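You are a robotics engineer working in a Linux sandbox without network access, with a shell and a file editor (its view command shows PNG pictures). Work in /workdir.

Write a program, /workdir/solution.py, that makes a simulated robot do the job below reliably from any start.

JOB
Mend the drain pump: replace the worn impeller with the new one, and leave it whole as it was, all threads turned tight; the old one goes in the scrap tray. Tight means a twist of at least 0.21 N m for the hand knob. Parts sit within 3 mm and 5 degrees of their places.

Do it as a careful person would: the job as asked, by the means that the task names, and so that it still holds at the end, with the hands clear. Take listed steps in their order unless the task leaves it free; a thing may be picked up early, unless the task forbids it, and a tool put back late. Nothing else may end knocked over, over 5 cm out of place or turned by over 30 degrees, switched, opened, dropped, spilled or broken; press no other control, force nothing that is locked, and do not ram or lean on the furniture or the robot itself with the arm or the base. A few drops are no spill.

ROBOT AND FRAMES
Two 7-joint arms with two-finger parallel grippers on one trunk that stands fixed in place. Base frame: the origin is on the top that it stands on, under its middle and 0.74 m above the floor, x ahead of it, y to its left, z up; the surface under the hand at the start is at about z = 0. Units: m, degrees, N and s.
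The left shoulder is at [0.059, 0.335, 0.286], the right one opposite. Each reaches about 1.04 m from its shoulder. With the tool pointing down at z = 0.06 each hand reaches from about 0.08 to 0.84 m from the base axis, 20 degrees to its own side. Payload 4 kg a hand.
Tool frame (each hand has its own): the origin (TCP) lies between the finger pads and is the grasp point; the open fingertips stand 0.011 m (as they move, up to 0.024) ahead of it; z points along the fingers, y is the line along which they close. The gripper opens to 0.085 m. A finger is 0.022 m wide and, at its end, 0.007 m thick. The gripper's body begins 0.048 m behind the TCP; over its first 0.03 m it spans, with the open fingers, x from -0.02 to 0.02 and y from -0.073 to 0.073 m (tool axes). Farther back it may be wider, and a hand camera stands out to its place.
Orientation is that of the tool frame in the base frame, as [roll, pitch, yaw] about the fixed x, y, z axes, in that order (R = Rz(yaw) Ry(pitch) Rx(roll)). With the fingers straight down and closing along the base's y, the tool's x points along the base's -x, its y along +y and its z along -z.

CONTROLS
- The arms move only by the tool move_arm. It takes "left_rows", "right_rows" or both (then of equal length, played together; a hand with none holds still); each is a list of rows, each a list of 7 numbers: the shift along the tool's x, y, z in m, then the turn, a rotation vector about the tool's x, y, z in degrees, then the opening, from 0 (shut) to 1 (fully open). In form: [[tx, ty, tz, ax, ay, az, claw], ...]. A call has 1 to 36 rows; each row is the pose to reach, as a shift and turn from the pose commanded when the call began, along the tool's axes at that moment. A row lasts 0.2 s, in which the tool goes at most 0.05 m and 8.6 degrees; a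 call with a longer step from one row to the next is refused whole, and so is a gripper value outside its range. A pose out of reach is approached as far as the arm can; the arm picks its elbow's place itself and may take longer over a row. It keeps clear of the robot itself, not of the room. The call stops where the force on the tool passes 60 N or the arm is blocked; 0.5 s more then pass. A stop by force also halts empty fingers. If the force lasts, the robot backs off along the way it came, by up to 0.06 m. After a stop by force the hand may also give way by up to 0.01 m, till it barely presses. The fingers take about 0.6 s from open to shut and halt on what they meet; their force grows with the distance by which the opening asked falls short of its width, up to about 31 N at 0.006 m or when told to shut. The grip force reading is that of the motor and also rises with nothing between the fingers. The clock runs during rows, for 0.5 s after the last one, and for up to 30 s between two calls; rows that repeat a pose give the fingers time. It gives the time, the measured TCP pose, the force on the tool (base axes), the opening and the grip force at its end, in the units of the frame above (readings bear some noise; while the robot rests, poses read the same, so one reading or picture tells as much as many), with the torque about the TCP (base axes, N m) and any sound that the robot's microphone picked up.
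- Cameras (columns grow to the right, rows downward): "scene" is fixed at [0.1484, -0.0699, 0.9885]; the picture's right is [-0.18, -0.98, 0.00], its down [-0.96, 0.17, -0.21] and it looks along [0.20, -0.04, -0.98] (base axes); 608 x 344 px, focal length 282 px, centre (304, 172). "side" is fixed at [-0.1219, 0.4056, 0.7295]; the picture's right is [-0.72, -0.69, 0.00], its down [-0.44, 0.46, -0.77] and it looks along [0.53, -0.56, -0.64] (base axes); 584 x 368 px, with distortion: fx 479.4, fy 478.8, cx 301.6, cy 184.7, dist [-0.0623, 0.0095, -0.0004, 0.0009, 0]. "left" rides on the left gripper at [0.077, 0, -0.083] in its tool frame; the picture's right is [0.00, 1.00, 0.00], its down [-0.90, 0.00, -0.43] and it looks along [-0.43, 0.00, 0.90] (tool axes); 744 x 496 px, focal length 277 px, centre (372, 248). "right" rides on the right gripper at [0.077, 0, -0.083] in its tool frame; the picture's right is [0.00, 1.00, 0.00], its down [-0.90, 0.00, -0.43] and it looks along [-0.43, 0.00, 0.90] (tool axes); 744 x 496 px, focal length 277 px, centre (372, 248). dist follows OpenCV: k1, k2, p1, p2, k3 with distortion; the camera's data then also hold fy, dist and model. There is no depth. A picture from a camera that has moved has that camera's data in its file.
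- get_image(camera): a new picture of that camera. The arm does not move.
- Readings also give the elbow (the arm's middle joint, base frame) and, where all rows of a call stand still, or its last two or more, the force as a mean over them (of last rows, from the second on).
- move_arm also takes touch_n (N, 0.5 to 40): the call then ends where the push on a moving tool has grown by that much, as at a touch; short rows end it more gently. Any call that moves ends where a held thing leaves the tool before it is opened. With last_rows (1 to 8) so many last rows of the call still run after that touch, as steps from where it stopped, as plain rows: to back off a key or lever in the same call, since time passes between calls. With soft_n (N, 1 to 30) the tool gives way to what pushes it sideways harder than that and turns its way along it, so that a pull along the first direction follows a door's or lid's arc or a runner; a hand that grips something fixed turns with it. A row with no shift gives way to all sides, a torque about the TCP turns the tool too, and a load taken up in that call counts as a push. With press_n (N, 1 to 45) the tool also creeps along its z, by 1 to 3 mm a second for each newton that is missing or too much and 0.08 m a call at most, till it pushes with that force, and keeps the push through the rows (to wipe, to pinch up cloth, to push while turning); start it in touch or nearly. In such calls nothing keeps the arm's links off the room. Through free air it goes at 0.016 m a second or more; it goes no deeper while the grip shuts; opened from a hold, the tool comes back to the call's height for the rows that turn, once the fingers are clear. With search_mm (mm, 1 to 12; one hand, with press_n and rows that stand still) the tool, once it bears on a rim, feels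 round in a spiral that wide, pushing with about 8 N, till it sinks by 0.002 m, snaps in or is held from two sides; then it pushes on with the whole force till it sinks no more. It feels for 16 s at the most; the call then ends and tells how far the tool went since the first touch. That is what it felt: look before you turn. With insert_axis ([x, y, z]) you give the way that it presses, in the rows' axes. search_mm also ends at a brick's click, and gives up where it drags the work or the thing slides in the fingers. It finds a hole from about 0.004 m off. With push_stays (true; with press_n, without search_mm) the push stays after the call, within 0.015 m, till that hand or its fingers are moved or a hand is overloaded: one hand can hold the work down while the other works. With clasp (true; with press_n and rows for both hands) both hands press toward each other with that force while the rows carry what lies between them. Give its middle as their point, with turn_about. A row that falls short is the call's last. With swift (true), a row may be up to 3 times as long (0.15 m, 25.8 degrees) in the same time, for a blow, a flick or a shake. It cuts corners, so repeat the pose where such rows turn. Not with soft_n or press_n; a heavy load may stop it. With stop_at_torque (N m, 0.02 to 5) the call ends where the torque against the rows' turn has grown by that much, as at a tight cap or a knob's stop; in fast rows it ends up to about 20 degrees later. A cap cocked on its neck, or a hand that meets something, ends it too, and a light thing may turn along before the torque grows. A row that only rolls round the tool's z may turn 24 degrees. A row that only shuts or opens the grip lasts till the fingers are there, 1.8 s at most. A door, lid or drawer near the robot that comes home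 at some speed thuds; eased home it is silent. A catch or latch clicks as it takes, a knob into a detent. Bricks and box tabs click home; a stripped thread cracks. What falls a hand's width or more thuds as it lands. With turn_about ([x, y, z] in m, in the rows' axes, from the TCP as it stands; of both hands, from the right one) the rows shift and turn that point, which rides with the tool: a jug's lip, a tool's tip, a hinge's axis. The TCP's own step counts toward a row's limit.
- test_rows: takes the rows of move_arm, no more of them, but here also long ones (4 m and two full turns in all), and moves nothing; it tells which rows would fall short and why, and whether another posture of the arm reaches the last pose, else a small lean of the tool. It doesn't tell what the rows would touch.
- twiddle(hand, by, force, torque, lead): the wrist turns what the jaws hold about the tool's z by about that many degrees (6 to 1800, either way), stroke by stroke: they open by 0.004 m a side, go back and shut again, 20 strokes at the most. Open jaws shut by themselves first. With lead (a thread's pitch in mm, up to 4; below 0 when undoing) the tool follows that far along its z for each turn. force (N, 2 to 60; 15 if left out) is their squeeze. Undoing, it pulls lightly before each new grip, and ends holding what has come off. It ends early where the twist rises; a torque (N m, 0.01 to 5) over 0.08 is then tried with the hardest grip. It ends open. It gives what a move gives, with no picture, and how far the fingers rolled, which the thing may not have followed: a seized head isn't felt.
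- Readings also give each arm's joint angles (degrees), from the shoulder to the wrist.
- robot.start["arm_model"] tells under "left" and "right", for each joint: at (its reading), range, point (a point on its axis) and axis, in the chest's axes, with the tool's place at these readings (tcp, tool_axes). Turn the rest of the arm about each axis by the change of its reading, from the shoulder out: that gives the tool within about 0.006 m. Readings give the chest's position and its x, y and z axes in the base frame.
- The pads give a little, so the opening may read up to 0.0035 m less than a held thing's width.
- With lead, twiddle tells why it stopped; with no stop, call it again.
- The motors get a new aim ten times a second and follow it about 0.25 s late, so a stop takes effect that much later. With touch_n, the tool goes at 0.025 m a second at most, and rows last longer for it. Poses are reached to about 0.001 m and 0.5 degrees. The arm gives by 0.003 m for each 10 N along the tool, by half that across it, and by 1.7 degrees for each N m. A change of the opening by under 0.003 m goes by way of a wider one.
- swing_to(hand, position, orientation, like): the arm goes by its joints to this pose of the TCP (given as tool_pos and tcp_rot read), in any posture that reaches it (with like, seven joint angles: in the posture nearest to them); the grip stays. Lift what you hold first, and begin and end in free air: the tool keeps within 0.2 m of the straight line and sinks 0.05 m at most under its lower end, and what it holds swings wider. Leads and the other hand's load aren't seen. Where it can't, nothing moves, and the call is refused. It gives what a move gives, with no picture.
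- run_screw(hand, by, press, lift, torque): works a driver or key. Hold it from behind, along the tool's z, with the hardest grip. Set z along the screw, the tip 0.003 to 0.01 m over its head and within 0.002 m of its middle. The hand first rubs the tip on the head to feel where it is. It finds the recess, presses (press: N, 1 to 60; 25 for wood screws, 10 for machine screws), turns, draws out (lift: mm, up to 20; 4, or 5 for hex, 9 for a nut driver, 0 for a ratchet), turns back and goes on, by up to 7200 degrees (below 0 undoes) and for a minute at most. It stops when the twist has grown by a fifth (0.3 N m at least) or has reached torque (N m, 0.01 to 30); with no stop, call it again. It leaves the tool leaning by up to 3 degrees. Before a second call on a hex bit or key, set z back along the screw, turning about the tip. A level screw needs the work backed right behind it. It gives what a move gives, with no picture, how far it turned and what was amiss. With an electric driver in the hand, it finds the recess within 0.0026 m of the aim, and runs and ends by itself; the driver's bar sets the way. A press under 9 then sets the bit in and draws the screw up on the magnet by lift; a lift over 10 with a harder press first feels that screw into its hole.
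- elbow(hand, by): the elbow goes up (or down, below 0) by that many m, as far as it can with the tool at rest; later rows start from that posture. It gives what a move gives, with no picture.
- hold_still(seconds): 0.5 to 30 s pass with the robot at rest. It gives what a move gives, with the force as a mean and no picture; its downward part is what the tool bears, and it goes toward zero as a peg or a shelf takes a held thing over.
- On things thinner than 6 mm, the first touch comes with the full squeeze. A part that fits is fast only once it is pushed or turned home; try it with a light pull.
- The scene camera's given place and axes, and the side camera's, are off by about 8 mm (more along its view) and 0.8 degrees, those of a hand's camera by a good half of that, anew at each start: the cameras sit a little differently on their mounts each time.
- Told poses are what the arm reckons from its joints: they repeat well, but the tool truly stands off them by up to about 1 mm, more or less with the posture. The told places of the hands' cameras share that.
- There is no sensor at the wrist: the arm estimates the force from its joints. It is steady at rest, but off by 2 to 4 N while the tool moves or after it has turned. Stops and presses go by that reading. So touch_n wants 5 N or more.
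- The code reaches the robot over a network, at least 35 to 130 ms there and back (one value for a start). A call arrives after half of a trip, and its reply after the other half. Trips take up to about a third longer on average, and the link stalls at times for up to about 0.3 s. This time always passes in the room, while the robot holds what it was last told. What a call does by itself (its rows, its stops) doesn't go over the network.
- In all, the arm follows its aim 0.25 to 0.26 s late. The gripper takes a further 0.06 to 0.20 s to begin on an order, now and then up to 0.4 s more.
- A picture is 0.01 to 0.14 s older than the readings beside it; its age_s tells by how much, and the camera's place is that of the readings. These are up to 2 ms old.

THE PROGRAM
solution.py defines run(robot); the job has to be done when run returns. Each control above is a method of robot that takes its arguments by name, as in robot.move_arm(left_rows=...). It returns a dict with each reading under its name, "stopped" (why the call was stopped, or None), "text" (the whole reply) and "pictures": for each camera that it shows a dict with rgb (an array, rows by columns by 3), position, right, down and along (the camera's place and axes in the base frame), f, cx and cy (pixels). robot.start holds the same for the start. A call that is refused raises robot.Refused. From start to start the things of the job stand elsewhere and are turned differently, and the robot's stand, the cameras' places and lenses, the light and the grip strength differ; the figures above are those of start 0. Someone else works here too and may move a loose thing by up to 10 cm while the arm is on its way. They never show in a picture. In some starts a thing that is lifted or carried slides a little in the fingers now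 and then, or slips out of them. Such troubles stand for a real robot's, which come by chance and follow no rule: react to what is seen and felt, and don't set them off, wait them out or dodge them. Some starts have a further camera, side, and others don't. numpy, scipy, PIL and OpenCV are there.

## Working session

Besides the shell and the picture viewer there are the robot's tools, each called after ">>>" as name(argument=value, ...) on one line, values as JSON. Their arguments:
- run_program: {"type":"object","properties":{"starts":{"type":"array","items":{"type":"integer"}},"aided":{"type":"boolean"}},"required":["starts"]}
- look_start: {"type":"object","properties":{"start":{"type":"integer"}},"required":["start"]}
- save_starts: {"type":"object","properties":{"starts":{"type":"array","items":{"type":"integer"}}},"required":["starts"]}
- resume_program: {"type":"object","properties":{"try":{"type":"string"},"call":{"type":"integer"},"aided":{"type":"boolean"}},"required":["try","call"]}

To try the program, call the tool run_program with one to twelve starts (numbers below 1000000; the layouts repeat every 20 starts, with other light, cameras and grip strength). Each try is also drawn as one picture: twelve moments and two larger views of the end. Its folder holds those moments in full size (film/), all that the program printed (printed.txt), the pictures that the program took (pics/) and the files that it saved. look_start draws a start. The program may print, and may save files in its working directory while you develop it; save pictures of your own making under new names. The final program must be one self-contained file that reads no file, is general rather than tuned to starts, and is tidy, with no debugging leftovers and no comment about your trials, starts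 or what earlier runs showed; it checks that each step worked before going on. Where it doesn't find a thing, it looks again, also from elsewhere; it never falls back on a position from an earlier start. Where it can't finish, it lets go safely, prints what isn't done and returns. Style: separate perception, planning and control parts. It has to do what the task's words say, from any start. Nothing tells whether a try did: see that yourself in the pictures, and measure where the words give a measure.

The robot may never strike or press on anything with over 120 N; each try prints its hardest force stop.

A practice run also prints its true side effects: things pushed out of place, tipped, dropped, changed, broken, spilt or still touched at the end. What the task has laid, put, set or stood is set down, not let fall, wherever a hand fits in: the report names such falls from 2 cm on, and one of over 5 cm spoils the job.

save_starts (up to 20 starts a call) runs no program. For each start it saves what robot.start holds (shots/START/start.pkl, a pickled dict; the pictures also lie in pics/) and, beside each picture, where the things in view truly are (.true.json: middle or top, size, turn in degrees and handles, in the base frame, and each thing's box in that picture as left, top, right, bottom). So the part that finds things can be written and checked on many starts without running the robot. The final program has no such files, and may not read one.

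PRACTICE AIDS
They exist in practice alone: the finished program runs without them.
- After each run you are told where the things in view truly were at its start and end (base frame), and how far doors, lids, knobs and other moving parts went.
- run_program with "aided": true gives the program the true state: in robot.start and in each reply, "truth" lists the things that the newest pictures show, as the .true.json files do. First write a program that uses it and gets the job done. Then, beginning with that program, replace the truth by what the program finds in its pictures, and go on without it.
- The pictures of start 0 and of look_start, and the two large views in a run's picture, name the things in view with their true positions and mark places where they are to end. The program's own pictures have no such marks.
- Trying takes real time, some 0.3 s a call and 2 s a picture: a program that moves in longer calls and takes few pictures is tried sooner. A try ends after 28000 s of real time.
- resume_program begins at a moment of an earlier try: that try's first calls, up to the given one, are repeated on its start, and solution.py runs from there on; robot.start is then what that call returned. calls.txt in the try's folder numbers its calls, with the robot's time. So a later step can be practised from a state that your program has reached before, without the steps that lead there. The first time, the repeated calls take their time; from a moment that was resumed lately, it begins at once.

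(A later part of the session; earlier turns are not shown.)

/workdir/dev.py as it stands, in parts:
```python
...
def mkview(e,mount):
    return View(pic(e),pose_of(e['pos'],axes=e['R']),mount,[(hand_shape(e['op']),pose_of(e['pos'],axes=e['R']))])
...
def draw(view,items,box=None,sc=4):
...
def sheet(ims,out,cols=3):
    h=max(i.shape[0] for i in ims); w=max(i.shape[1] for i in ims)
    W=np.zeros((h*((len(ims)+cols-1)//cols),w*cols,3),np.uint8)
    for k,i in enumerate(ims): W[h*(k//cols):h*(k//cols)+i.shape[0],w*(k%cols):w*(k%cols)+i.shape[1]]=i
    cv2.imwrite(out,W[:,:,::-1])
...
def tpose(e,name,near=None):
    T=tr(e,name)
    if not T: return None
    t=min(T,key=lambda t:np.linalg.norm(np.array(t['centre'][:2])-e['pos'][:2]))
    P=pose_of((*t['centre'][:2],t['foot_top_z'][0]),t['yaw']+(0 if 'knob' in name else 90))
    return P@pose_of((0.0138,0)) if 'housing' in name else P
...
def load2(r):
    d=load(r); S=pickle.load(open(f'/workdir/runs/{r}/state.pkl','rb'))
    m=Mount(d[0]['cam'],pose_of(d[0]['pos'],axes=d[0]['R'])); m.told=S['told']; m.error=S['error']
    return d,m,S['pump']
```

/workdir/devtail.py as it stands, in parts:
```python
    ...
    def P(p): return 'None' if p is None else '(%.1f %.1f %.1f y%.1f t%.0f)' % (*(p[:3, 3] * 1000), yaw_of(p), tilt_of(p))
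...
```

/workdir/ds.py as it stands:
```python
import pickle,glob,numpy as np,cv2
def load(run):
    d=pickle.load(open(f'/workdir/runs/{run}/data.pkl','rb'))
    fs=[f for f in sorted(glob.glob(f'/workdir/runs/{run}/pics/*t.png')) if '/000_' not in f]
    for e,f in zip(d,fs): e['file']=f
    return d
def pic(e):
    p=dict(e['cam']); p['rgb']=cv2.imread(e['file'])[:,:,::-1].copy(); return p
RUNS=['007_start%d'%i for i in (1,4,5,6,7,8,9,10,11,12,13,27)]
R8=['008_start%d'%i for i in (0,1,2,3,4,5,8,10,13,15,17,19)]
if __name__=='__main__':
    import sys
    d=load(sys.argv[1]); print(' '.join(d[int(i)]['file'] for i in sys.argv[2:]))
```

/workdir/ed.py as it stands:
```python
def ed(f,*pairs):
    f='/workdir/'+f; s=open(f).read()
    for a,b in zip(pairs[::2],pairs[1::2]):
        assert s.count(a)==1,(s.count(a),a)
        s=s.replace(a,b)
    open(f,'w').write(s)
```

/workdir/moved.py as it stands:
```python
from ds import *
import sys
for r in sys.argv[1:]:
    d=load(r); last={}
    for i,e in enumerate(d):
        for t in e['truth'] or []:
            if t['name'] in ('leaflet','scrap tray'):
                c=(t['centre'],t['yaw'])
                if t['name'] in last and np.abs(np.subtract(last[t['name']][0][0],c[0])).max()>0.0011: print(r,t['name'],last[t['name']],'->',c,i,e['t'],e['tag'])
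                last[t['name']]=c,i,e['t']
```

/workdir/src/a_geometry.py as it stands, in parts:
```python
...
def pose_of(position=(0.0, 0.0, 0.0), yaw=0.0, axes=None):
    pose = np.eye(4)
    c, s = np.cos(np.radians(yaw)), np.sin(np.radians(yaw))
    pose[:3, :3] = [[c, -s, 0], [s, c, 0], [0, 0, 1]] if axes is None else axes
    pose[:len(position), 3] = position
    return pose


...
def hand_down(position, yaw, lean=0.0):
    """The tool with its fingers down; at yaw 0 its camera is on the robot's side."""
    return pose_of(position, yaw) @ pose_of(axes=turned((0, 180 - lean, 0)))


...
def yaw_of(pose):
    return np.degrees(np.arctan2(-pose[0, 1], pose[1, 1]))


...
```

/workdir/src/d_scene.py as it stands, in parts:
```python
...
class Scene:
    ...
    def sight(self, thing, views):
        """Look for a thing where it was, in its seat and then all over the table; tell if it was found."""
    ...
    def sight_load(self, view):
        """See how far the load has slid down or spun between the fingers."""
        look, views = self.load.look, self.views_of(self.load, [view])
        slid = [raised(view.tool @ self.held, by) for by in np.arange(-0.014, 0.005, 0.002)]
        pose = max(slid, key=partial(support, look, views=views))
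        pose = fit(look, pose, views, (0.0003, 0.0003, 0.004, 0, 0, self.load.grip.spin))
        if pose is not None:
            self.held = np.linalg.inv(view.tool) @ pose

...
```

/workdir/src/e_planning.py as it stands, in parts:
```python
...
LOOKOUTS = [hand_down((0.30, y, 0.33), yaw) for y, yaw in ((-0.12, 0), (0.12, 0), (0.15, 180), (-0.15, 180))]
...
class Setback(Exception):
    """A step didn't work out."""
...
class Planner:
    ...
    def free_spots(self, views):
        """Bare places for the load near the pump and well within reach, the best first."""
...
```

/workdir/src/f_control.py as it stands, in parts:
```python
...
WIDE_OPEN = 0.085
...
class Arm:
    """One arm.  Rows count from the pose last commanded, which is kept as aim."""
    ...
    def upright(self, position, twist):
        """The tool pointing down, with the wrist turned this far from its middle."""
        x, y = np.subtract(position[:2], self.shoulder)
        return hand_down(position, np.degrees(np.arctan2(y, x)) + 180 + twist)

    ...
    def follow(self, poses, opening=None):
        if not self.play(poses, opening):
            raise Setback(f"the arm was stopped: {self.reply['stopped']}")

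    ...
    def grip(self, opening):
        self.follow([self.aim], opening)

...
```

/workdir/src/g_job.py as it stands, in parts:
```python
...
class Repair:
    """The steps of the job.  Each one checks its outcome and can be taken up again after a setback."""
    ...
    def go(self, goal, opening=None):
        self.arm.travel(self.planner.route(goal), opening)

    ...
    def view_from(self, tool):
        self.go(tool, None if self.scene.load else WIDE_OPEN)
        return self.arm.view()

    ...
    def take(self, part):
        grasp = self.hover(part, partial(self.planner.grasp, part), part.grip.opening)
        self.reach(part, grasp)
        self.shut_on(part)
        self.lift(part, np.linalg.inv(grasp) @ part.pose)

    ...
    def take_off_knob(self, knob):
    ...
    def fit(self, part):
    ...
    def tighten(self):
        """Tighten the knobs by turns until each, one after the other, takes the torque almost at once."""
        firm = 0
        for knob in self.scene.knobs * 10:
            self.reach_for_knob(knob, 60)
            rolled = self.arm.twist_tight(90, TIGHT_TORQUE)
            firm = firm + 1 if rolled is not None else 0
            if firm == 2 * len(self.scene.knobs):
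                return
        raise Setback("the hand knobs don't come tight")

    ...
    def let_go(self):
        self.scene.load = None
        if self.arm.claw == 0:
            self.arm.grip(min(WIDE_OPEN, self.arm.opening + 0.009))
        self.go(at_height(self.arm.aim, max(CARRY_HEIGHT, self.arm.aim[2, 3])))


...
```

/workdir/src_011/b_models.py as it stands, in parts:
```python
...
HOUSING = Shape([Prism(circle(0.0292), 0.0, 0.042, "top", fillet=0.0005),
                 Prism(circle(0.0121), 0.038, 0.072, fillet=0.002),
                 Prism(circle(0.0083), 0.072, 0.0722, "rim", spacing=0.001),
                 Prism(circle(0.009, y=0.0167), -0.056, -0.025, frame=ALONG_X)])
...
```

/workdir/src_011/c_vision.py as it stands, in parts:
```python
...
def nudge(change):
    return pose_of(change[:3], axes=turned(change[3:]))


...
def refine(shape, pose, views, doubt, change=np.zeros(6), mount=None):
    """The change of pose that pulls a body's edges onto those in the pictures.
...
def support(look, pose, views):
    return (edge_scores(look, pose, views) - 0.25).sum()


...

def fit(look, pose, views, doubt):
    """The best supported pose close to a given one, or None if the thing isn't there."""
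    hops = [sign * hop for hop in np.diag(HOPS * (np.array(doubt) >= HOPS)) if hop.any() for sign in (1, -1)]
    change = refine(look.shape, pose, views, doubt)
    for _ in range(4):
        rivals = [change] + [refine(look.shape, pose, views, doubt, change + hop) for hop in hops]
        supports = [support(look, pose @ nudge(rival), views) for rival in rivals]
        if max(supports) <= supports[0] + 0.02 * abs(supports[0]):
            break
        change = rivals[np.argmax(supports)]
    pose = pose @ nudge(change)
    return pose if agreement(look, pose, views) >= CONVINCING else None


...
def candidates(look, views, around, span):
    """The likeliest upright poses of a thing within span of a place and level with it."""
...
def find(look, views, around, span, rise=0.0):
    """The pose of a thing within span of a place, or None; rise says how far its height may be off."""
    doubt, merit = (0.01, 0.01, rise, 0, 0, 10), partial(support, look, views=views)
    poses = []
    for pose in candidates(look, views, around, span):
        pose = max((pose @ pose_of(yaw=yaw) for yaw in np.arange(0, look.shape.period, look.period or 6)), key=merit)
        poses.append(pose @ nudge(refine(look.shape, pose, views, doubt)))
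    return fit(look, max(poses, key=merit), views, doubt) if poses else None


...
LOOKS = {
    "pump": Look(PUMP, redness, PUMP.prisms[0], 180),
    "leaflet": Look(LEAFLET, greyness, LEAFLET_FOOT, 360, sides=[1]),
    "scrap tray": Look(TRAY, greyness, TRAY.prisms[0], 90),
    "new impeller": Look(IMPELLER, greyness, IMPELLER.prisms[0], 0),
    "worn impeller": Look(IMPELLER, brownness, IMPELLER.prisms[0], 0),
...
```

>>> run_program(starts=[0,2,4,6,7,9,10,14,15,16,17,19], aided=true)

```text
start 0: the program ran to its end; ended at 897 s after 480 calls; force stops 0; side effects: none; picture: runs/012_start0/film.png
truly, at the start (base frame, m): new impeller middle [0.231, 0.039, 0.014], turned -157.0 degrees; pump housing middle [0.311, 0.0, 0.094], turned -90.0 degrees; clamp plate middle [0.325, 0.0, 0.108], turned -90.0 degrees; hand knob middle [0.325, 0.046, 0.116], turned -90.0 degrees; hand knob middle [0.325, -0.046, 0.116], turned -90.0 degrees; bomba scrap top [0.383, -0.173, 0.004], turned 22.0 degrees; leaflet middle [0.588, -0.029, 0.133], turned -89.0 degrees; scrap tray middle [0.383, -0.173, 0.012], turned 22.0 degrees
truly, at the end (base frame, m): new impeller middle [0.325, 0.0, 0.078], turned 90.0 degrees; pump housing middle [0.311, 0.0, 0.094], turned -90.0 degrees; clamp plate middle [0.325, 0.001, 0.108], turned -90.0 degrees; hand knob middle [0.325, 0.046, 0.116], turned 49.0 degrees; hand knob middle [0.325, -0.046, 0.116], turned 56.0 degrees; worn impeller middle [0.383, -0.173, 0.018], turned -97.0 degrees; bomba scrap top [0.383, -0.173, 0.004], turned 22.0 degrees; scrap tray middle [0.383, -0.173, 0.012], turned 22.0 degrees; leaflet middle [0.588, -0.029, 0.133], turned -89.0 degrees
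 897.0 The pump is mended.

start 2: the program ran to its end; ended at 970 s after 515 calls; force stops 0; side effects: none; picture: runs/012_start2/film.png
truly, at the start (base frame, m): new impeller middle [0.19, 0.168, 0.014], turned 56.0 degrees; pump housing middle [0.261, 0.05, 0.094], turned -90.0 degrees; clamp plate middle [0.275, 0.05, 0.108], turned -90.0 degrees; hand knob middle [0.275, 0.096, 0.116], turned -90.0 degrees; hand knob middle [0.275, 0.004, 0.116], turned -90.0 degrees; bomba scrap top [0.327, -0.159, 0.004], turned -91.0 degrees; leaflet middle [0.517, -0.029, 0.133], turned -94.0 degrees; scrap tray middle [0.327, -0.159, 0.012], turned -91.0 degrees
truly, at the end (base frame, m): new impeller middle [0.275, 0.05, 0.078], turned 100.0 degrees; pump housing middle [0.261, 0.05, 0.094], turned -90.0 degrees; clamp plate middle [0.275, 0.05, 0.108], turned -90.0 degrees; hand knob middle [0.275, 0.096, 0.116], turned 59.0 degrees; hand knob middle [0.275, 0.004, 0.116], turned 48.0 degrees; worn impeller middle [0.328, -0.16, 0.018], turned -90.0 degrees; bomba scrap top [0.327, -0.159, 0.004], turned -91.0 degrees; scrap tray middle [0.327, -0.159, 0.012], turned -91.0 degrees; leaflet middle [0.517, -0.029, 0.133], turned -94.0 degrees
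 510.3 Setback: the pump housing doesn't go into its seat
 969.9 The pump is mended.

start 4: the program ran to its end; ended at 919 s after 486 calls; force stops 0; side effects: none; picture: runs/012_start4/film.png
truly, at the start (base frame, m): new impeller middle [0.42, 0.09, 0.014], turned 167.0 degrees; pump housing middle [0.311, 0.05, 0.094], turned -90.0 degrees; clamp plate middle [0.325, 0.05, 0.108], turned -90.0 degrees; hand knob middle [0.325, 0.096, 0.116], turned -90.0 degrees; hand knob middle [0.325, 0.004, 0.116], turned -90.0 degrees; bomba scrap top [0.389, -0.093, 0.004], turned 151.0 degrees; scrap tray middle [0.389, -0.093, 0.012], turned 151.0 degrees; leaflet middle [0.602, 0.091, 0.133], turned -92.0 degrees
truly, at the end (base frame, m): new impeller middle [0.325, 0.05, 0.078], turned 90.0 degrees; pump housing middle [0.311, 0.05, 0.094], turned -90.0 degrees; clamp plate middle [0.326, 0.05, 0.108], turned -90.0 degrees; hand knob middle [0.325, 0.096, 0.116], turned 51.0 degrees; hand knob middle [0.325, 0.004, 0.116], turned 60.0 degrees; worn impeller middle [0.389, -0.094, 0.018], turned -89.0 degrees; bomba scrap top [0.389, -0.093, 0.004], turned 151.0 degrees; scrap tray middle [0.389, -0.093, 0.012], turned 151.0 degrees; leaflet middle [0.602, 0.091, 0.133], turned -92.0 degrees
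 919.4 The pump is mended.

start 6: the program ran to its end; ended at 935 s after 484 calls; force stops 0; side effects: none; picture: runs/012_start6/film.png
truly, at the start (base frame, m): new impeller middle [0.133, 0.067, 0.014], turned -173.0 degrees; pump housing middle [0.261, 0.15, 0.094], turned -90.0 degrees; clamp plate middle [0.275, 0.15, 0.108], turned -90.0 degrees; hand knob middle [0.275, 0.196, 0.116], turned -90.0 degrees; hand knob middle [0.275, 0.104, 0.116], turned -90.0 degrees; bomba scrap top [0.345, -0.14, 0.004], turned -90.0 degrees; scrap tray middle [0.345, -0.14, 0.012], turned -90.0 degrees; leaflet middle [0.499, 0.233, 0.133], turned -72.0 degrees
truly, at the end (base frame, m): new impeller middle [0.275, 0.15, 0.078], turned -179.0 degrees; pump housing middle [0.261, 0.15, 0.094], turned -90.0 degrees; clamp plate middle [0.275, 0.15, 0.108], turned -90.0 degrees; hand knob middle [0.275, 0.196, 0.116], turned 132.0 degrees; hand knob middle [0.275, 0.104, 0.116], turned 136.0 degrees; worn impeller middle [0.346, -0.14, 0.018], turned -89.0 degrees; bomba scrap top [0.345, -0.14, 0.004], turned -90.0 degrees; scrap tray middle [0.345, -0.14, 0.012], turned -90.0 degrees
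 935.1 The pump is mended.

start 7: the program ran to its end; ended at 900 s after 482 calls; force stops 0; side effects: none; picture: runs/012_start7/film.png
truly, at the start (base frame, m): new impeller middle [0.214, 0.09, 0.014], turned 125.0 degrees; pump housing middle [0.311, 0.1, 0.094], turned -90.0 degrees; clamp plate middle [0.325, 0.1, 0.108], turned -90.0 degrees; hand knob middle [0.325, 0.146, 0.116], turned -90.0 degrees; hand knob middle [0.325, 0.054, 0.116], turned -90.0 degrees; bomba scrap top [0.395, -0.19, 0.004], turned -90.0 degrees; scrap tray middle [0.395, -0.19, 0.012], turned -90.0 degrees; leaflet middle [0.599, 0.102, 0.133], turned -94.0 degrees
truly, at the end (base frame, m): new impeller middle [0.325, 0.1, 0.078], turned 90.0 degrees; pump housing middle [0.311, 0.1, 0.094], turned -90.0 degrees; clamp plate middle [0.325, 0.1, 0.108], turned -90.0 degrees; hand knob middle [0.325, 0.146, 0.116], turned 51.0 degrees; hand knob middle [0.325, 0.054, 0.116], turned 40.0 degrees; worn impeller middle [0.395, -0.19, 0.018], turned -90.0 degrees; bomba scrap top [0.395, -0.19, 0.004], turned -90.0 degrees; scrap tray middle [0.395, -0.19, 0.012], turned -90.0 degrees; leaflet middle [0.599, 0.102, 0.133], turned -94.0 degrees
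 900.2 The pump is mended.

start 9: the program ran to its end; ended at 940 s after 481 calls; force stops 0; side effects: none; picture: runs/012_start9/film.png
truly, at the start (base frame, m): new impeller middle [0.346, 0.003, 0.014], turned 48.0 degrees; pump housing middle [0.311, 0.15, 0.094], turned -90.0 degrees; clamp plate middle [0.325, 0.15, 0.108], turned -90.0 degrees; hand knob middle [0.325, 0.196, 0.116], turned -90.0 degrees; hand knob middle [0.325, 0.104, 0.116], turned -90.0 degrees; bomba scrap top [0.198, -0.065, 0.004], turned -162.0 degrees; leaflet middle [0.541, 0.135, 0.133], turned -86.0 degrees; scrap tray middle [0.198, -0.065, 0.012], turned -162.0 degrees
truly, at the end (base frame, m): new impeller middle [0.325, 0.151, 0.078], turned 90.0 degrees; pump housing middle [0.311, 0.15, 0.094], turned -90.0 degrees; clamp plate middle [0.325, 0.15, 0.108], turned -90.0 degrees; hand knob middle [0.325, 0.196, 0.116], turned 56.0 degrees; hand knob middle [0.325, 0.104, 0.116], turned 59.0 degrees; worn impeller middle [0.199, -0.065, 0.018], turned -102.0 degrees; bomba scrap top [0.198, -0.065, 0.004], turned -162.0 degrees; scrap tray middle [0.198, -0.065, 0.012], turned -162.0 degrees; leaflet middle [0.541, 0.135, 0.133], turned -86.0 degrees
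 940.1 The pump is mended.

start 10: the program ran to its end; ended at 906 s after 487 calls; force stops 0; side effects: none; picture: runs/012_start10/film.png
truly, at the start (base frame, m): new impeller middle [0.225, 0.03, 0.014], turned -44.0 degrees; pump housing middle [0.211, 0.15, 0.094], turned -90.0 degrees; clamp plate middle [0.225, 0.15, 0.108], turned -90.0 degrees; hand knob middle [0.225, 0.196, 0.116], turned -90.0 degrees; hand knob middle [0.225, 0.104, 0.116], turned -90.0 degrees; bomba scrap top [0.295, -0.14, 0.004], turned -90.0 degrees; scrap tray middle [0.295, -0.14, 0.012], turned -90.0 degrees; leaflet middle [0.443, 0.208, 0.133], turned -80.0 degrees
truly, at the end (base frame, m): new impeller middle [0.225, 0.15, 0.078], turned 0.0 degrees; pump housing middle [0.211, 0.15, 0.094], turned -90.0 degrees; clamp plate middle [0.224, 0.15, 0.108], turned -90.0 degrees; hand knob middle [0.225, 0.196, 0.116], turned 32.0 degrees; hand knob middle [0.225, 0.104, 0.116], turned -140.0 degrees; worn impeller middle [0.295, -0.14, 0.018], turned -89.0 degrees; bomba scrap top [0.295, -0.14, 0.004], turned -90.0 degrees; scrap tray middle [0.295, -0.14, 0.012], turned -90.0 degrees; leaflet middle [0.443, 0.208, 0.133], turned -80.0 degrees
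 905.7 The pump is mended.

start 14: the program ran to its end; ended at 933 s after 480 calls; force stops 0; side effects: none; picture: runs/012_start14/film.png
truly, at the start (base frame, m): new impeller middle [0.188, 0.134, 0.014], turned 58.0 degrees; pump housing middle [0.311, 0.1, 0.094], turned -90.0 degrees; clamp plate middle [0.325, 0.1, 0.108], turned -90.0 degrees; hand knob middle [0.325, 0.146, 0.116], turned -90.0 degrees; hand knob middle [0.325, 0.054, 0.116], turned -90.0 degrees; bomba scrap top [0.259, -0.082, 0.004], turned 100.0 degrees; leaflet middle [0.518, 0.213, 0.133], turned -96.0 degrees; scrap tray middle [0.259, -0.082, 0.012], turned 100.0 degrees
truly, at the end (base frame, m): new impeller middle [0.325, 0.1, 0.078], turned 91.0 degrees; pump housing middle [0.311, 0.101, 0.094], turned -90.0 degrees; clamp plate middle [0.326, 0.1, 0.108], turned -90.0 degrees; hand knob middle [0.325, 0.146, 0.116], turned 55.0 degrees; hand knob middle [0.325, 0.054, 0.116], turned 51.0 degrees; worn impeller middle [0.258, -0.082, 0.018], turned -81.0 degrees; bomba scrap top [0.259, -0.082, 0.004], turned 100.0 degrees; scrap tray middle [0.259, -0.082, 0.012], turned 100.0 degrees
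 933.4 The pump is mended.

start 15: the program ran to its end; ended at 913 s after 486 calls; force stops 0; side effects: none; picture: runs/012_start15/film.png
truly, at the start (base frame, m): new impeller middle [0.318, 0.018, 0.014], turned 116.0 degrees; pump housing middle [0.311, 0.2, 0.094], turned -90.0 degrees; clamp plate middle [0.325, 0.2, 0.108], turned -90.0 degrees; hand knob middle [0.325, 0.246, 0.116], turned -90.0 degrees; hand knob middle [0.325, 0.154, 0.116], turned -90.0 degrees; bomba scrap top [0.189, -0.036, 0.004], turned 168.0 degrees; leaflet middle [0.592, 0.211, 0.133], turned -93.0 degrees; scrap tray middle [0.189, -0.036, 0.012], turned 168.0 degrees
truly, at the end (base frame, m): new impeller middle [0.325, 0.2, 0.078], turned 91.0 degrees; pump housing middle [0.311, 0.2, 0.094], turned -90.0 degrees; clamp plate middle [0.325, 0.201, 0.108], turned -90.0 degrees; hand knob middle [0.325, 0.246, 0.116], turned 65.0 degrees; hand knob middle [0.325, 0.154, 0.116], turned 127.0 degrees; worn impeller middle [0.188, -0.035, 0.018], turned -101.0 degrees; bomba scrap top [0.189, -0.036, 0.004], turned 168.0 degrees; scrap tray middle [0.189, -0.036, 0.012], turned 168.0 degrees
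 912.6 The pump is mended.

start 16: the program ran to its end; ended at 921 s after 482 calls; force stops 0; side effects: none; picture: runs/012_start16/film.png
truly, at the start (base frame, m): new impeller middle [0.222, -0.045, 0.014], turned 161.0 degrees; pump housing middle [0.311, 0.1, 0.094], turned -90.0 degrees; clamp plate middle [0.325, 0.1, 0.108], turned -90.0 degrees; hand knob middle [0.325, 0.146, 0.116], turned -90.0 degrees; hand knob middle [0.325, 0.054, 0.116], turned -90.0 degrees; bomba scrap top [0.395, -0.19, 0.004], turned -90.0 degrees; scrap tray middle [0.395, -0.19, 0.012], turned -90.0 degrees; leaflet middle [0.585, 0.153, 0.133], turned -100.0 degrees
truly, at the end (base frame, m): new impeller middle [0.325, 0.1, 0.078], turned -180.0 degrees; pump housing middle [0.311, 0.101, 0.094], turned -90.0 degrees; clamp plate middle [0.325, 0.101, 0.108], turned -90.0 degrees; hand knob middle [0.325, 0.146, 0.116], turned 58.0 degrees; hand knob middle [0.325, 0.054, 0.116], turned 48.0 degrees; worn impeller middle [0.396, -0.19, 0.018], turned -90.0 degrees; bomba scrap top [0.395, -0.19, 0.004], turned -90.0 degrees; scrap tray middle [0.395, -0.19, 0.012], turned -90.0 degrees
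 920.7 The pump is mended.

start 17: the program ran to its end; ended at 921 s after 494 calls; force stops 0; side effects: none; picture: runs/012_start17/film.png
truly, at the start (base frame, m): new impeller middle [0.399, 0.13, 0.014], turned 95.0 degrees; pump housing middle [0.311, 0.0, 0.094], turned -90.0 degrees; clamp plate middle [0.325, 0.0, 0.108], turned -90.0 degrees; hand knob middle [0.325, 0.046, 0.116], turned -90.0 degrees; hand knob middle [0.325, -0.046, 0.116], turned -90.0 degrees; bomba scrap top [0.371, -0.149, 0.004], turned 68.0 degrees; leaflet middle [0.592, -0.098, 0.133], turned -89.0 degrees; scrap tray middle [0.371, -0.149, 0.012], turned 68.0 degrees
truly, at the end (base frame, m): new impeller middle [0.325, 0.0, 0.078], turned 89.0 degrees; pump housing middle [0.311, 0.0, 0.094], turned -90.0 degrees; clamp plate middle [0.324, 0.0, 0.108], turned -90.0 degrees; hand knob middle [0.325, 0.046, 0.116], turned 48.0 degrees; hand knob middle [0.325, -0.046, 0.116], turned 53.0 degrees; worn impeller middle [0.37, -0.15, 0.018], turned -112.0 degrees; bomba scrap top [0.371, -0.149, 0.004], turned 68.0 degrees; scrap tray middle [0.371, -0.149, 0.012], turned 68.0 degrees; leaflet middle [0.592, -0.098, 0.133], turned -89.0 degrees
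 362.9 Setback: the clamp plate didn't come up freely
 920.8 The pump is mended.

start 19: the program ran to its end; ended at 927 s after 484 calls; force stops 0; side effects: none; picture: runs/012_start19/film.png
truly, at the start (base frame, m): new impeller middle [0.367, -0.116, 0.014], turned -120.0 degrees; pump housing middle [0.261, 0.2, 0.094], turned -90.0 degrees; clamp plate middle [0.275, 0.2, 0.108], turned -90.0 degrees; hand knob middle [0.275, 0.246, 0.116], turned -90.0 degrees; hand knob middle [0.275, 0.154, 0.116], turned -90.0 degrees; bomba scrap top [0.342, 0.04, 0.004], turned 138.0 degrees; scrap tray middle [0.342, 0.04, 0.012], turned 138.0 degrees; leaflet middle [0.555, 0.198, 0.133], turned -94.0 degrees
truly, at the end (base frame, m): new impeller middle [0.275, 0.2, 0.078], turned -90.0 degrees; pump housing middle [0.261, 0.2, 0.094], turned -90.0 degrees; clamp plate middle [0.275, 0.2, 0.108], turned -90.0 degrees; hand knob middle [0.275, 0.246, 0.116], turned 61.0 degrees; hand knob middle [0.275, 0.154, 0.116], turned 6.0 degrees; worn impeller middle [0.344, 0.042, 0.018], turned -102.0 degrees; bomba scrap top [0.342, 0.04, 0.004], turned 138.0 degrees; scrap tray middle [0.342, 0.04, 0.012], turned 138.0 degrees
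 927.1 The pump is mended.
```

```bash
cd /workdir; for r in runs/012_*; do echo $r $(grep twist_tight $r/log.txt | sed 's/.*rolled: \([-0-9.]*\) strokes: \([0-9]*\) stopped: \(.\{12\}\).*/\1\/\2/'); done; grep -n -B22 -A6 "Setback" runs/012_start2/log.txt | cut -c1-260;  grep -n -B8 -A6 "Setback" runs/012_start17/log.txt | cut -c1-260; python moved.py $(ls runs | grep 012_)
```

```text
runs/012_start0 21.0/2 11.0/2 1.0/2 1.0/2
runs/012_start10 21.0/2 11.0/2 1.0/2 1.0/2
runs/012_start14 21.0/2 17.0/2 1.0/2 7.0/2
runs/012_start15 21.0/2 17.0/2 1.0/2 10.0/2
runs/012_start16 21.0/2 11.0/2 1.0/2 10.0/2
runs/012_start17 21.0/2 11.0/2 1.0/2 1.0/2
runs/012_start19 21.0/2 17.0/2 1.0/2 1.0/2
runs/012_start2 21.0/2 17.0/2 1.0/2 10.0/2
runs/012_start4 21.0/2 17.0/2 1.0/2 1.0/2
runs/012_start6 21.0/2 11.0/2 1.0/2 2.0/2
runs/012_start7 21.0/2 37.0/2 1.0/2 1.0/2
runs/012_start9 21.0/2 10.0/2 1.0/2 1.0/2
307- 475.6       travel 5 [139.2  58.6 114.7] [-180.0, 0.0, 134.4] F [0.5, 0.2, 0.0] op 0.0398 q7 35.3
308- 475.6    note pump housing (140.1 59.2 0.0 y-54.4 t0) err(0.3 -0.1 0.0 y-9) tilt 0 pic 33 0.0s
309- 475.6    sight pump housing True (140.1 59.2 0.0 y-54.4 t0)  err(0.3 -0.1 0.0 y-9) tilt 0 a0.77 pic 33 0.5s
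310- 475.6    choose (140.1 59.2 70.0 y-54.4 t0) pic 33 0.0s
311- 477.7       travel 4 [139.8  58.8  99.7] [180.0, 0.1, 125.8] F [-0.3, 1.0, 0.4] op 0.0398 q7 27.4
312- 479.7       feel 7 [140.3  58.7  70. ] [180.0, 0.1, 125.7] F [-0.7, -2.2, -2.5] op 0.0398 q7 25.3
313- 479.7    still_there pump housing True err(0.3 -0.1 0.0 y-9) tilt 0 a0.75 pic 34 0.2s
314- 481.3       grip 1 [140.1  58.6  70.2] [180.0, 0.0, 125.8] F [-0.9, -1.4, -1.7] op 0.0238 q7 25.2
315- 484.3       feel 12 [140.1  58.4 115.3] [180.0, 0.1, 125.7] F [0.8, 1.9, 1.4] op 0.0238 q7 28.5
316- 484.3    choose (275.3 49.5 128.0 y0.3 t0) pic 34 0.0s
317- 485.6       travel 3 [139.7  58.7 200.1] [180.0, 0.0, 125.7] F [1.8, 3.5, 1.9] op 0.0238 q7 33.8
318- 488.3       travel 7 [275.5  48.9 200.7] [-179.8, 0.1, -179.8] F [0.6, 0.0, 0.6] op 0.0238 q7 99.3
319- 489.5       travel 3 [274.8  48.7 186. ] [-179.8, 0.1, -179.8] F [0.4, 2.3, -0.6] op 0.0238 q7 98.3
320- 489.5    sight_load pump housing (274.5 48.3 115.9 y-5.2 t0) err(0.8 -0.9 -0.1 y-14) tilt 0 a0.67 pic 35 0.4s
321- 491.4       travel 3 [275.5  49.3 173.4] [-179.8, 0.0, -174.5] F [-0.2, 2.6, -0.7] op 0.0238 q7 102.1
322- 495.7       feel 26 [275.3  49.8 142.4] [-179.8, 0.0, -174.5] F [-2.0, -1.2, 1.8] op 0.0238 q7 100.0 stopped in row 19 (right hand): the force on the tool changed by as much as was asked; the commanded pose now 
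323- 496.7       gives 2 [275.6  50.2 142. ] [-179.8, -0.2, -174.5] F [-1.6, -1.5, 5.3] op 0.0238 q7 100.2
324- 497.5       gives 1 [275.1  49.3 142.5] [-179.8, 0.0, -174.5] F [-1.6, -0.5, 1.8] op 0.0238 q7 100.0
325- 497.5    sight_load pump housing (274.3 48.8 73.1 y0.3 t0) err(1.0 -0.8 1.1 y-15) tilt 1 a0.68 pic 36 0.2s
326- 497.5    lower 15.1 pic 36 0.8s
327- 510.3       wiggle_in 5 [281.5  52.8 134.8] [-179.7, -1.4, -179.2] F [-0.2, 0.3, 1.7] op 0.0238 q7 97.5 the right tool went since the first touch: [0.006, 0.0027, -0.0069] stopped in row 5 (right hand): it sank and bears again, or is held from two sides; 
328- 510.3    sight_load pump housing (278.5 52.3 67.2 y10.7 t1) err(-0.1 -0.4 5.2 y-0) tilt 7 a0.65 pic 37 0.5s
329: 510.3 Setback: the pump housing doesn't go into its seat
330- 514.3       feel 14 [281.8  53.1 199.9] [-179.8, -1.4, -179.2] F [-1.4, -0.6, 1.1] op 0.0238 q7 101.0
331- 514.3    note scrap tray (330.4 -158.9 0.0 y88.7 t0) err(3.4 0.1 0.0 y-0) tilt 0 pic 38 0.0s
332- 514.3    sight scrap tray True (330.4 -158.9 0.0 y88.7 t0)  err(3.4 0.1 0.0 y-0) tilt 0 a0.87 pic 38 0.2s
333- 514.3    note worn impeller (329.2 -160.1 4.0 y-0.5 t0) err(1.2 -0.1 0.0 y-1) tilt 0 pic 38 0.0s
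334- 514.3    sight worn impeller True (329.2 -160.1 4.0 y-0.5 t0)  err(1.2 -0.1 0.0 y-1) tilt 0 a0.64 pic 38 0.2s
335- 514.3    note clamp plate (393.1 -341.1 0.0 y0.6 t0) err(2.1 -1.1 0.0 y1) tilt 0 pic 38 0.0s
189- 354.1       travel 3 [324.5   0.  170.3] [-179.8, 0.0, 90.0] F [1.3, -0.6, 1.1] op 0.058 q7 11.7
190- 354.1    note clamp plate (324.9 -0.0 100.4 y0.1 t0) err(-0.1 -0.0 0.4 y0) tilt 0 pic 14 0.0s
191- 354.1    sight clamp plate True (325.0 -0.2 99.8 y0.1 t0) seated err(0.0 -0.2 -0.2 y0) tilt 0 a0.77 pic 14 0.7s
192- 354.1    choose (325.0 -0.2 125.8 y-89.9 t0) pic 14 0.0s
193- 356.2       travel 3 [325.   -0.2 155.7] [-179.9, 0.0, 90.0] F [-0.5, -0.8, 0.9] op 0.058 q7 10.0
194- 358.2       feel 7 [324.8   0.1 125.5] [-179.9, 0.0, 90.0] F [1.9, -0.5, -0.9] op 0.058 q7 7.8
195- 359.7       grip 1 [325.   -0.  125.5] [-179.9, 0.0, 90.0] F [1.8, 0.0, -0.7] op 0.0439 q7 7.8
196- 362.9       feel 11 [324.8  -0.3 166.3] [-179.9, -0.1, 90.0] F [-0.1, 0.5, 0.0] op 0.0 q7 11.1 stopped in row 11 (right hand): the held thing left the tool; the commanded pose is now the measured one
197: 362.9 Setback: the clamp plate didn't come up freely
198- 364.0       grip 1 [324.8  -0.2 166.2] [-179.9, 0.0, 90.0] F [0.1, 0.3, 0.0] op 0.0099 q7 11.1
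199- 365.2       travel 3 [324.4  -0.2 200.2] [-180.0, -0.1, 90.0] F [-1.7, 0.7, 0.5] op 0.0099 q7 13.5
200- 365.2    note clamp plate (325.0 -0.2 0.0 y0.0 t0) err(0.0 -0.2 -100.0 y0) tilt 0 pic 14 0.0s
201- 367.0       travel 3 [324.4  -0.2 200. ] [-179.9, 0.0, 90.0] F [-1.5, 0.9, 0.2] op 0.0851 q7 13.5
202- 367.0    note clamp plate (324.9 0.1 100.9 y0.4 t0) err(-0.1 0.1 0.9 y0) tilt 0 pic 15 0.0s
203- 367.0    sight clamp plate True (325.0 -0.2 99.8 y0.4 t0) seated err(0.0 -0.2 -0.2 y0) tilt 0 a0.76 pic 15 2.0s
```

```bash
cd /workdir && cat > knobs.py <<'E'
from ds import *
import sys
for r in sys.argv[1:]:
    d=load(r); out=[]
    for i,e in enumerate(d):
        if 'tighten' in e['tag'] or i==len(d)-1:
            K=sorted([t for t in e['truth'] if t['name']=='hand knob'],key=lambda t:-t['centre'][1]); out.append([t['yaw'] for t in K])
    print(r,out)
E
python knobs.py $(ls runs | grep 012_); grep -h looks_whole runs/012_*/log.txt; grep -c "searched\|wiggle" runs/012_*/log.txt
```

```text
012_start0 [[89.0, 82.0], [58.0, 82.0], [58.0, 57.0], [49.0, 57.0], [49.0, 56.0]]
012_start10 [[70.0, -112.0], [36.0, -112.0], [36.0, -136.0], [32.0, -136.0], [32.0, -140.0]]
012_start14 [[95.0, 92.0], [58.0, 92.0], [58.0, 66.0], [55.0, 66.0], [55.0, 51.0]]
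012_start15 [[101.0, 169.0], [67.0, 169.0], [67.0, 147.0], [65.0, 147.0], [65.0, 127.0]]
012_start16 [[96.0, 91.0], [64.0, 91.0], [64.0, 67.0], [58.0, 67.0], [58.0, 48.0]]
012_start17 [[90.0, 82.0], [56.0, 82.0], [56.0, 55.0], [48.0, 55.0], [48.0, 53.0]]
012_start19 [[104.0, 30.0], [66.0, 30.0], [66.0, 7.0], [61.0, 7.0], [61.0, 6.0]]
012_start2 [[98.0, 92.0], [63.0, 92.0], [63.0, 67.0], [59.0, 67.0], [59.0, 48.0]]
012_start4 [[93.0, 86.0], [56.0, 86.0], [56.0, 65.0], [51.0, 65.0], [51.0, 60.0]]
012_start6 [[174.0, 171.0], [140.0, 171.0], [140.0, 145.0], [132.0, 145.0], [132.0, 136.0]]
012_start7 [[96.0, 89.0], [53.0, 89.0], [53.0, 51.0], [51.0, 51.0], [51.0, 40.0]]
012_start9 [[99.0, 94.0], [58.0, 94.0], [58.0, 64.0], [56.0, 64.0], [56.0, 59.0]]
 888.1    looks_whole True a0.79 pic 62 2.1s
 896.5    looks_whole True a0.77 pic 63 2.1s
 924.2    looks_whole True a0.76 pic 62 2.1s
 900.8    looks_whole True a0.77 pic 62 2.2s
 911.6    looks_whole True a0.81 pic 62 2.2s
 911.9    looks_whole True a0.76 pic 64 2.1s
 917.2    looks_whole True a0.81 pic 62 2.9s
 960.8    looks_whole True a0.80 pic 71 2.2s
 909.7    looks_whole True a0.79 pic 62 2.9s
 925.8    looks_whole True a0.79 pic 62 2.3s
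 891.0    looks_whole True a0.81 pic 62 2.5s
 931.0    looks_whole True a0.78 pic 62 1.9s
runs/012_start0/log.txt:0
runs/012_start10/log.txt:0
runs/012_start14/log.txt:0
runs/012_start15/log.txt:0
runs/012_start16/log.txt:0
runs/012_start17/log.txt:0
runs/012_start19/log.txt:0
runs/012_start2/log.txt:1
runs/012_start4/log.txt:0
runs/012_start6/log.txt:0
runs/012_start7/log.txt:0
runs/012_start9/log.txt:0
```

```bash
cd /workdir && cat > t18.py <<'E'
from dev import *
r='012_start2'; d,m,pump=load2(r); ims=[]
for i in (33,35,36):
    v=mkview(d[i],m); T=tpose(d[i],'pump housing'); P=fit(LOOKS['pump housing'],T,[v],(.002,.002,.002,0,0,10))
    print(yaw_of(T),yaw_of(P),[round(support(LOOKS['pump housing'],pose_of(P[:3,3],yaw_of(T)+a),[v]),1) for a in range(-18,19,3)])
    ims+=[draw(v,[(HOUSING,pose_of(P[:3,3],yaw_of(T)))],sc=600)]
sheet(ims,'v/m1.png',3)
E
python t18.py; grep -h "sight.* pump housing" runs/012_*/log.txt runs/011_*/log.txt| sed 's/.*\(sight[_a-z]*\).*err([^y]*y\([-0-9]*\)).*/\1 \2/' | sed 's/-//' | sort | uniq -c
```

```text
-45.0 -45.31899167402942 [np.float64(186.9), np.float64(191.5), np.float64(193.7), np.float64(193.7), np.float64(193.3), np.float64(189.0), np.float64(215.4), np.float64(189.8), np.float64(182.8), np.float64(175.8), np.float64(173.3), np.float64(170.4), np.float64(167.4)]
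9.0 9.530354374502338 [np.float64(116.5), np.float64(117.5), np.float64(114.7), np.float64(112.6), np.float64(114.6), np.float64(118.1), np.float64(147.2), np.float64(127.3), np.float64(120.2), np.float64(115.8), np.float64(107.4), np.float64(102.1), np.float64(101.5)]
14.999999999999998 15.0333625852467 [np.float64(103.7), np.float64(108.0), np.float64(108.4), np.float64(109.3), np.float64(113.3), np.float64(121.5), np.float64(153.0), np.float64(127.5), np.float64(118.8), np.float64(114.0), np.float64(111.0), np.float64(105.6), np.float64(105.0)]
     78 sight 0
      9 sight 1
      1 sight 9
     48 sight_load 0
      2 sight_load 1
      1 sight_load 14
      1 sight_load 15
      1 sight_load 2
```

View /workdir/v/m1.png

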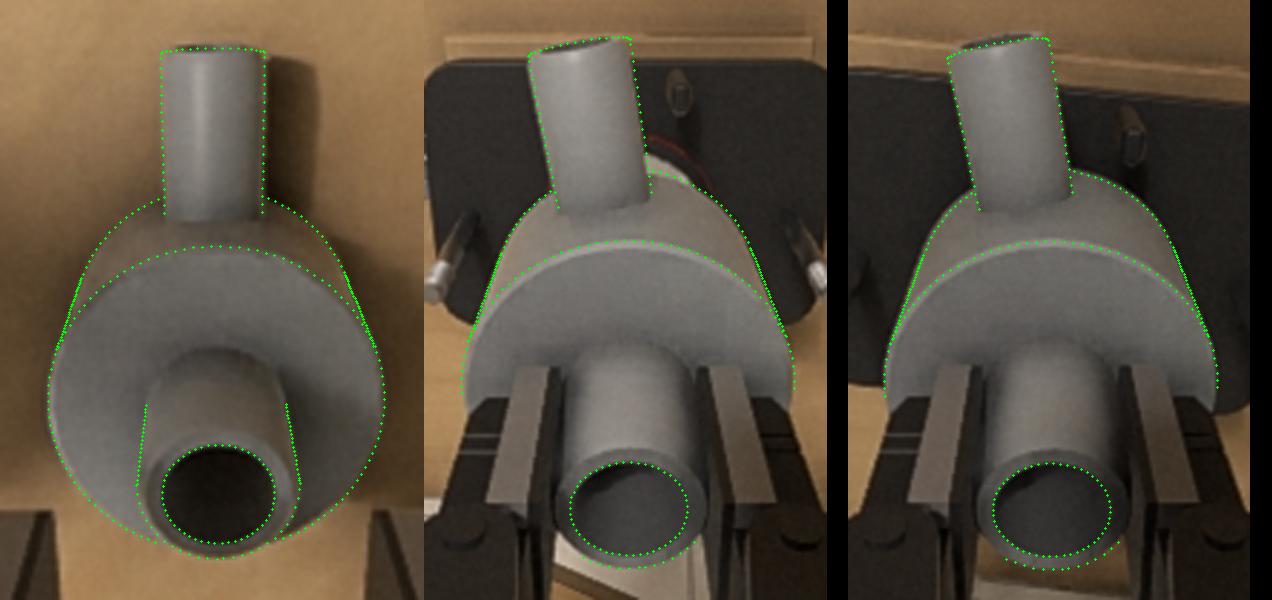

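```bash
cd /workdir && python - <<'E'
from ed import ed
ed('src/c_vision.py',
'''def fit(look, pose, views, doubt):''','''def best_turn(look, pose, views, turns):
    return max((pose @ pose_of(yaw=turn) for turn in turns), key=partial(support, look, views=views))


def fit(look, pose, views, doubt):''',
'''    doubt, merit = (0.01, 0.01, rise, 0, 0, 10), partial(support, look, views=views)
    poses = []
    for pose in candidates(look, views, around, span):
        pose = max((pose @ pose_of(yaw=yaw) for yaw in np.arange(0, look.shape.period, look.period or 6)), key=merit)
        poses.append(pose @ nudge(refine(look.shape, pose, views, doubt)))
    return fit(look, max(poses, key=merit), views, doubt) if poses else None
''','''    doubt, poses = (0.01, 0.01, rise, 0, 0, 10), []
    for pose in candidates(look, views, around, span):
        pose = best_turn(look, pose, views, np.arange(0, look.shape.period, look.period or 15))
        poses.append(pose @ nudge(refine(look.shape, pose, views, doubt)))
    if not poses:
        return None
    pose = max(poses, key=partial(support, look, views=views))
    return fit(look, best_turn(look, pose, views, np.arange(0, look.shape.period, look.period or 2)), views, doubt)
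''')
ed('src/d_scene.py','''        pose = max(slid, key=partial(support, look, views=views))
        pose = fit(look, pose, views, (0.0003, 0.0003, 0.004, 0, 0, self.load.grip.spin))
''','''        pose = max(slid, key=partial(support, look, views=views))
        pose = best_turn(look, pose, views, np.linspace(-2, 2, 21) * self.load.grip.spin)
        pose = fit(look, pose, views, (0.0003, 0.0003, 0.004, 0, 0, self.load.grip.spin))
''')
ed('src/g_job.py','''            firm = firm + 1 if rolled is not None else 0
            if firm == 2 * len(self.scene.knobs):''','''            firm = firm + 1 if rolled is not None and rolled < 15 else 0
            if firm == len(self.scene.knobs):''')
E
cat > inject.py <<'E'


# ---- development only: lets the load fall on purpose
class Drop: rows = None; scene = None; rng = None
_play = Arm.play
def play(self, poses, opening=None, **opt):
    if Drop.rows is not None and Drop.scene.load and self.claw == 0 and opening is None and not opt and poses:
        if Drop.rows < min(len(poses), 30):
            poses = poses[:Drop.rows + 4]; poses = poses + [poses[-1]] * 2
            rows = self.rows(poses, 0)
            for row in rows['right_rows'][Drop.rows:]: row[6] = (Drop.scene.load.grip.width + 0.008) / WIDE_OPEN
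            self.reply = self.robot.move_arm(**rows); self.aim = poses[-1]; Drop.rows = None
            self.reply = self.robot.hold_still(seconds=1.5)
            raise Setback("dropped on purpose")
        Drop.rows = max(0, Drop.rows - len(poses))
    return _play(self, poses, opening, **opt)
Arm.play = play
E
cat inject.py > e8.py; cat >> e8.py <<'E'
def steps(self):
    sc = self.scene; Drop.scene = sc; rng = np.random.default_rng(int(abs(self.arm.tool[0, 3]) * 1e5))
    yield "find the pump", self.find_pump
    yield "others", self.find_others
    def truth(part):
        r = self.arm.robot.get_image(camera='right')
        T = [t for t in r['truth'] if t['name'] == part.name]
        other = [k for k in sc.knobs if k is not part][0]
        if part in sc.knobs and other.pose is not None: T = [t for t in T if np.linalg.norm(t['centre'][:2] - other.pose[:2, 3]) > 0.012]
        return T[0] if T else None
    def trial(part):
        for n in range(4):
            try:
                Drop.rows = int(rng.integers(0, 12)) if n == 0 else int(rng.integers(2, 10))
                if part.seated and part in sc.knobs: self.take_off_knob(part)
                else:
                    self.take(part)
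                    spots = self.planner.free_spots(self.table_views)
                    spot = spots[np.argmax(np.linalg.norm(spots[:, :2] - self.arm.aim[:2, 3], axis=1))]
                    if n == 3:
                        Drop.rows = None
                        self.go(hand_down((*spot[:2], 0.11 + part.grip.height / 2), yaw_of(self.arm.upright(spot, 0)), rng.choice([-45, 45])))
                        Drop.rows = 0; self.arm.follow([self.arm.aim] * 2)
                    self.go(self.arm.upright((*spot[:2], 0.1), self.arm.wrist / 2)); Drop.rows = 0; self.arm.follow([self.arm.aim] * 2)
            except Setback as e:
                if 'purpose' not in str(e): print(part.name, e)
            Drop.rows = None; at = self.arm.aim[:3, 3].round(3); self.let_go(); self.go(self.arm.upright((*at[:2], 0.2), self.arm.wrist), WIDE_OPEN)
            t = truth(part)
            for tool in LOOKOUTS:
                if t is None: self.go(tool); t = truth(part)
            builtins.print(part.name, n, at, t and (t['centre'], t['yaw'], t['tilt'], t['foot_top_z']), file=open('drops.txt', 'a'))
            part.seated = False
            if t is None: part.pose = None; return
            part.pose = pose_of(t['centre'][:2])
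            if t['tilt'] < 3 and self.scene.sight(part, [self.view_from(self.arm.upright((*t['centre'][:2], 0.2), self.arm.wrist))]): continue
            try:
                for twist, z in ((-100, 0.2), (20, 0.17), (140, 0.17)): self.view_from(self.arm.upright((*t['centre'][:2], z), twist))
            except Setback: pass
            return
    for part in (*sc.knobs, sc.plate, sc.housing, sc.worn, sc.new): yield part.name, partial(trial, part)
    yield "views", lambda: [self.view_from(t) for t in LOOKOUTS]
Repair.steps = steps
ATTEMPTS = 2
E
./build.sh dev e8.py
```

```text
1366 solution.py
```

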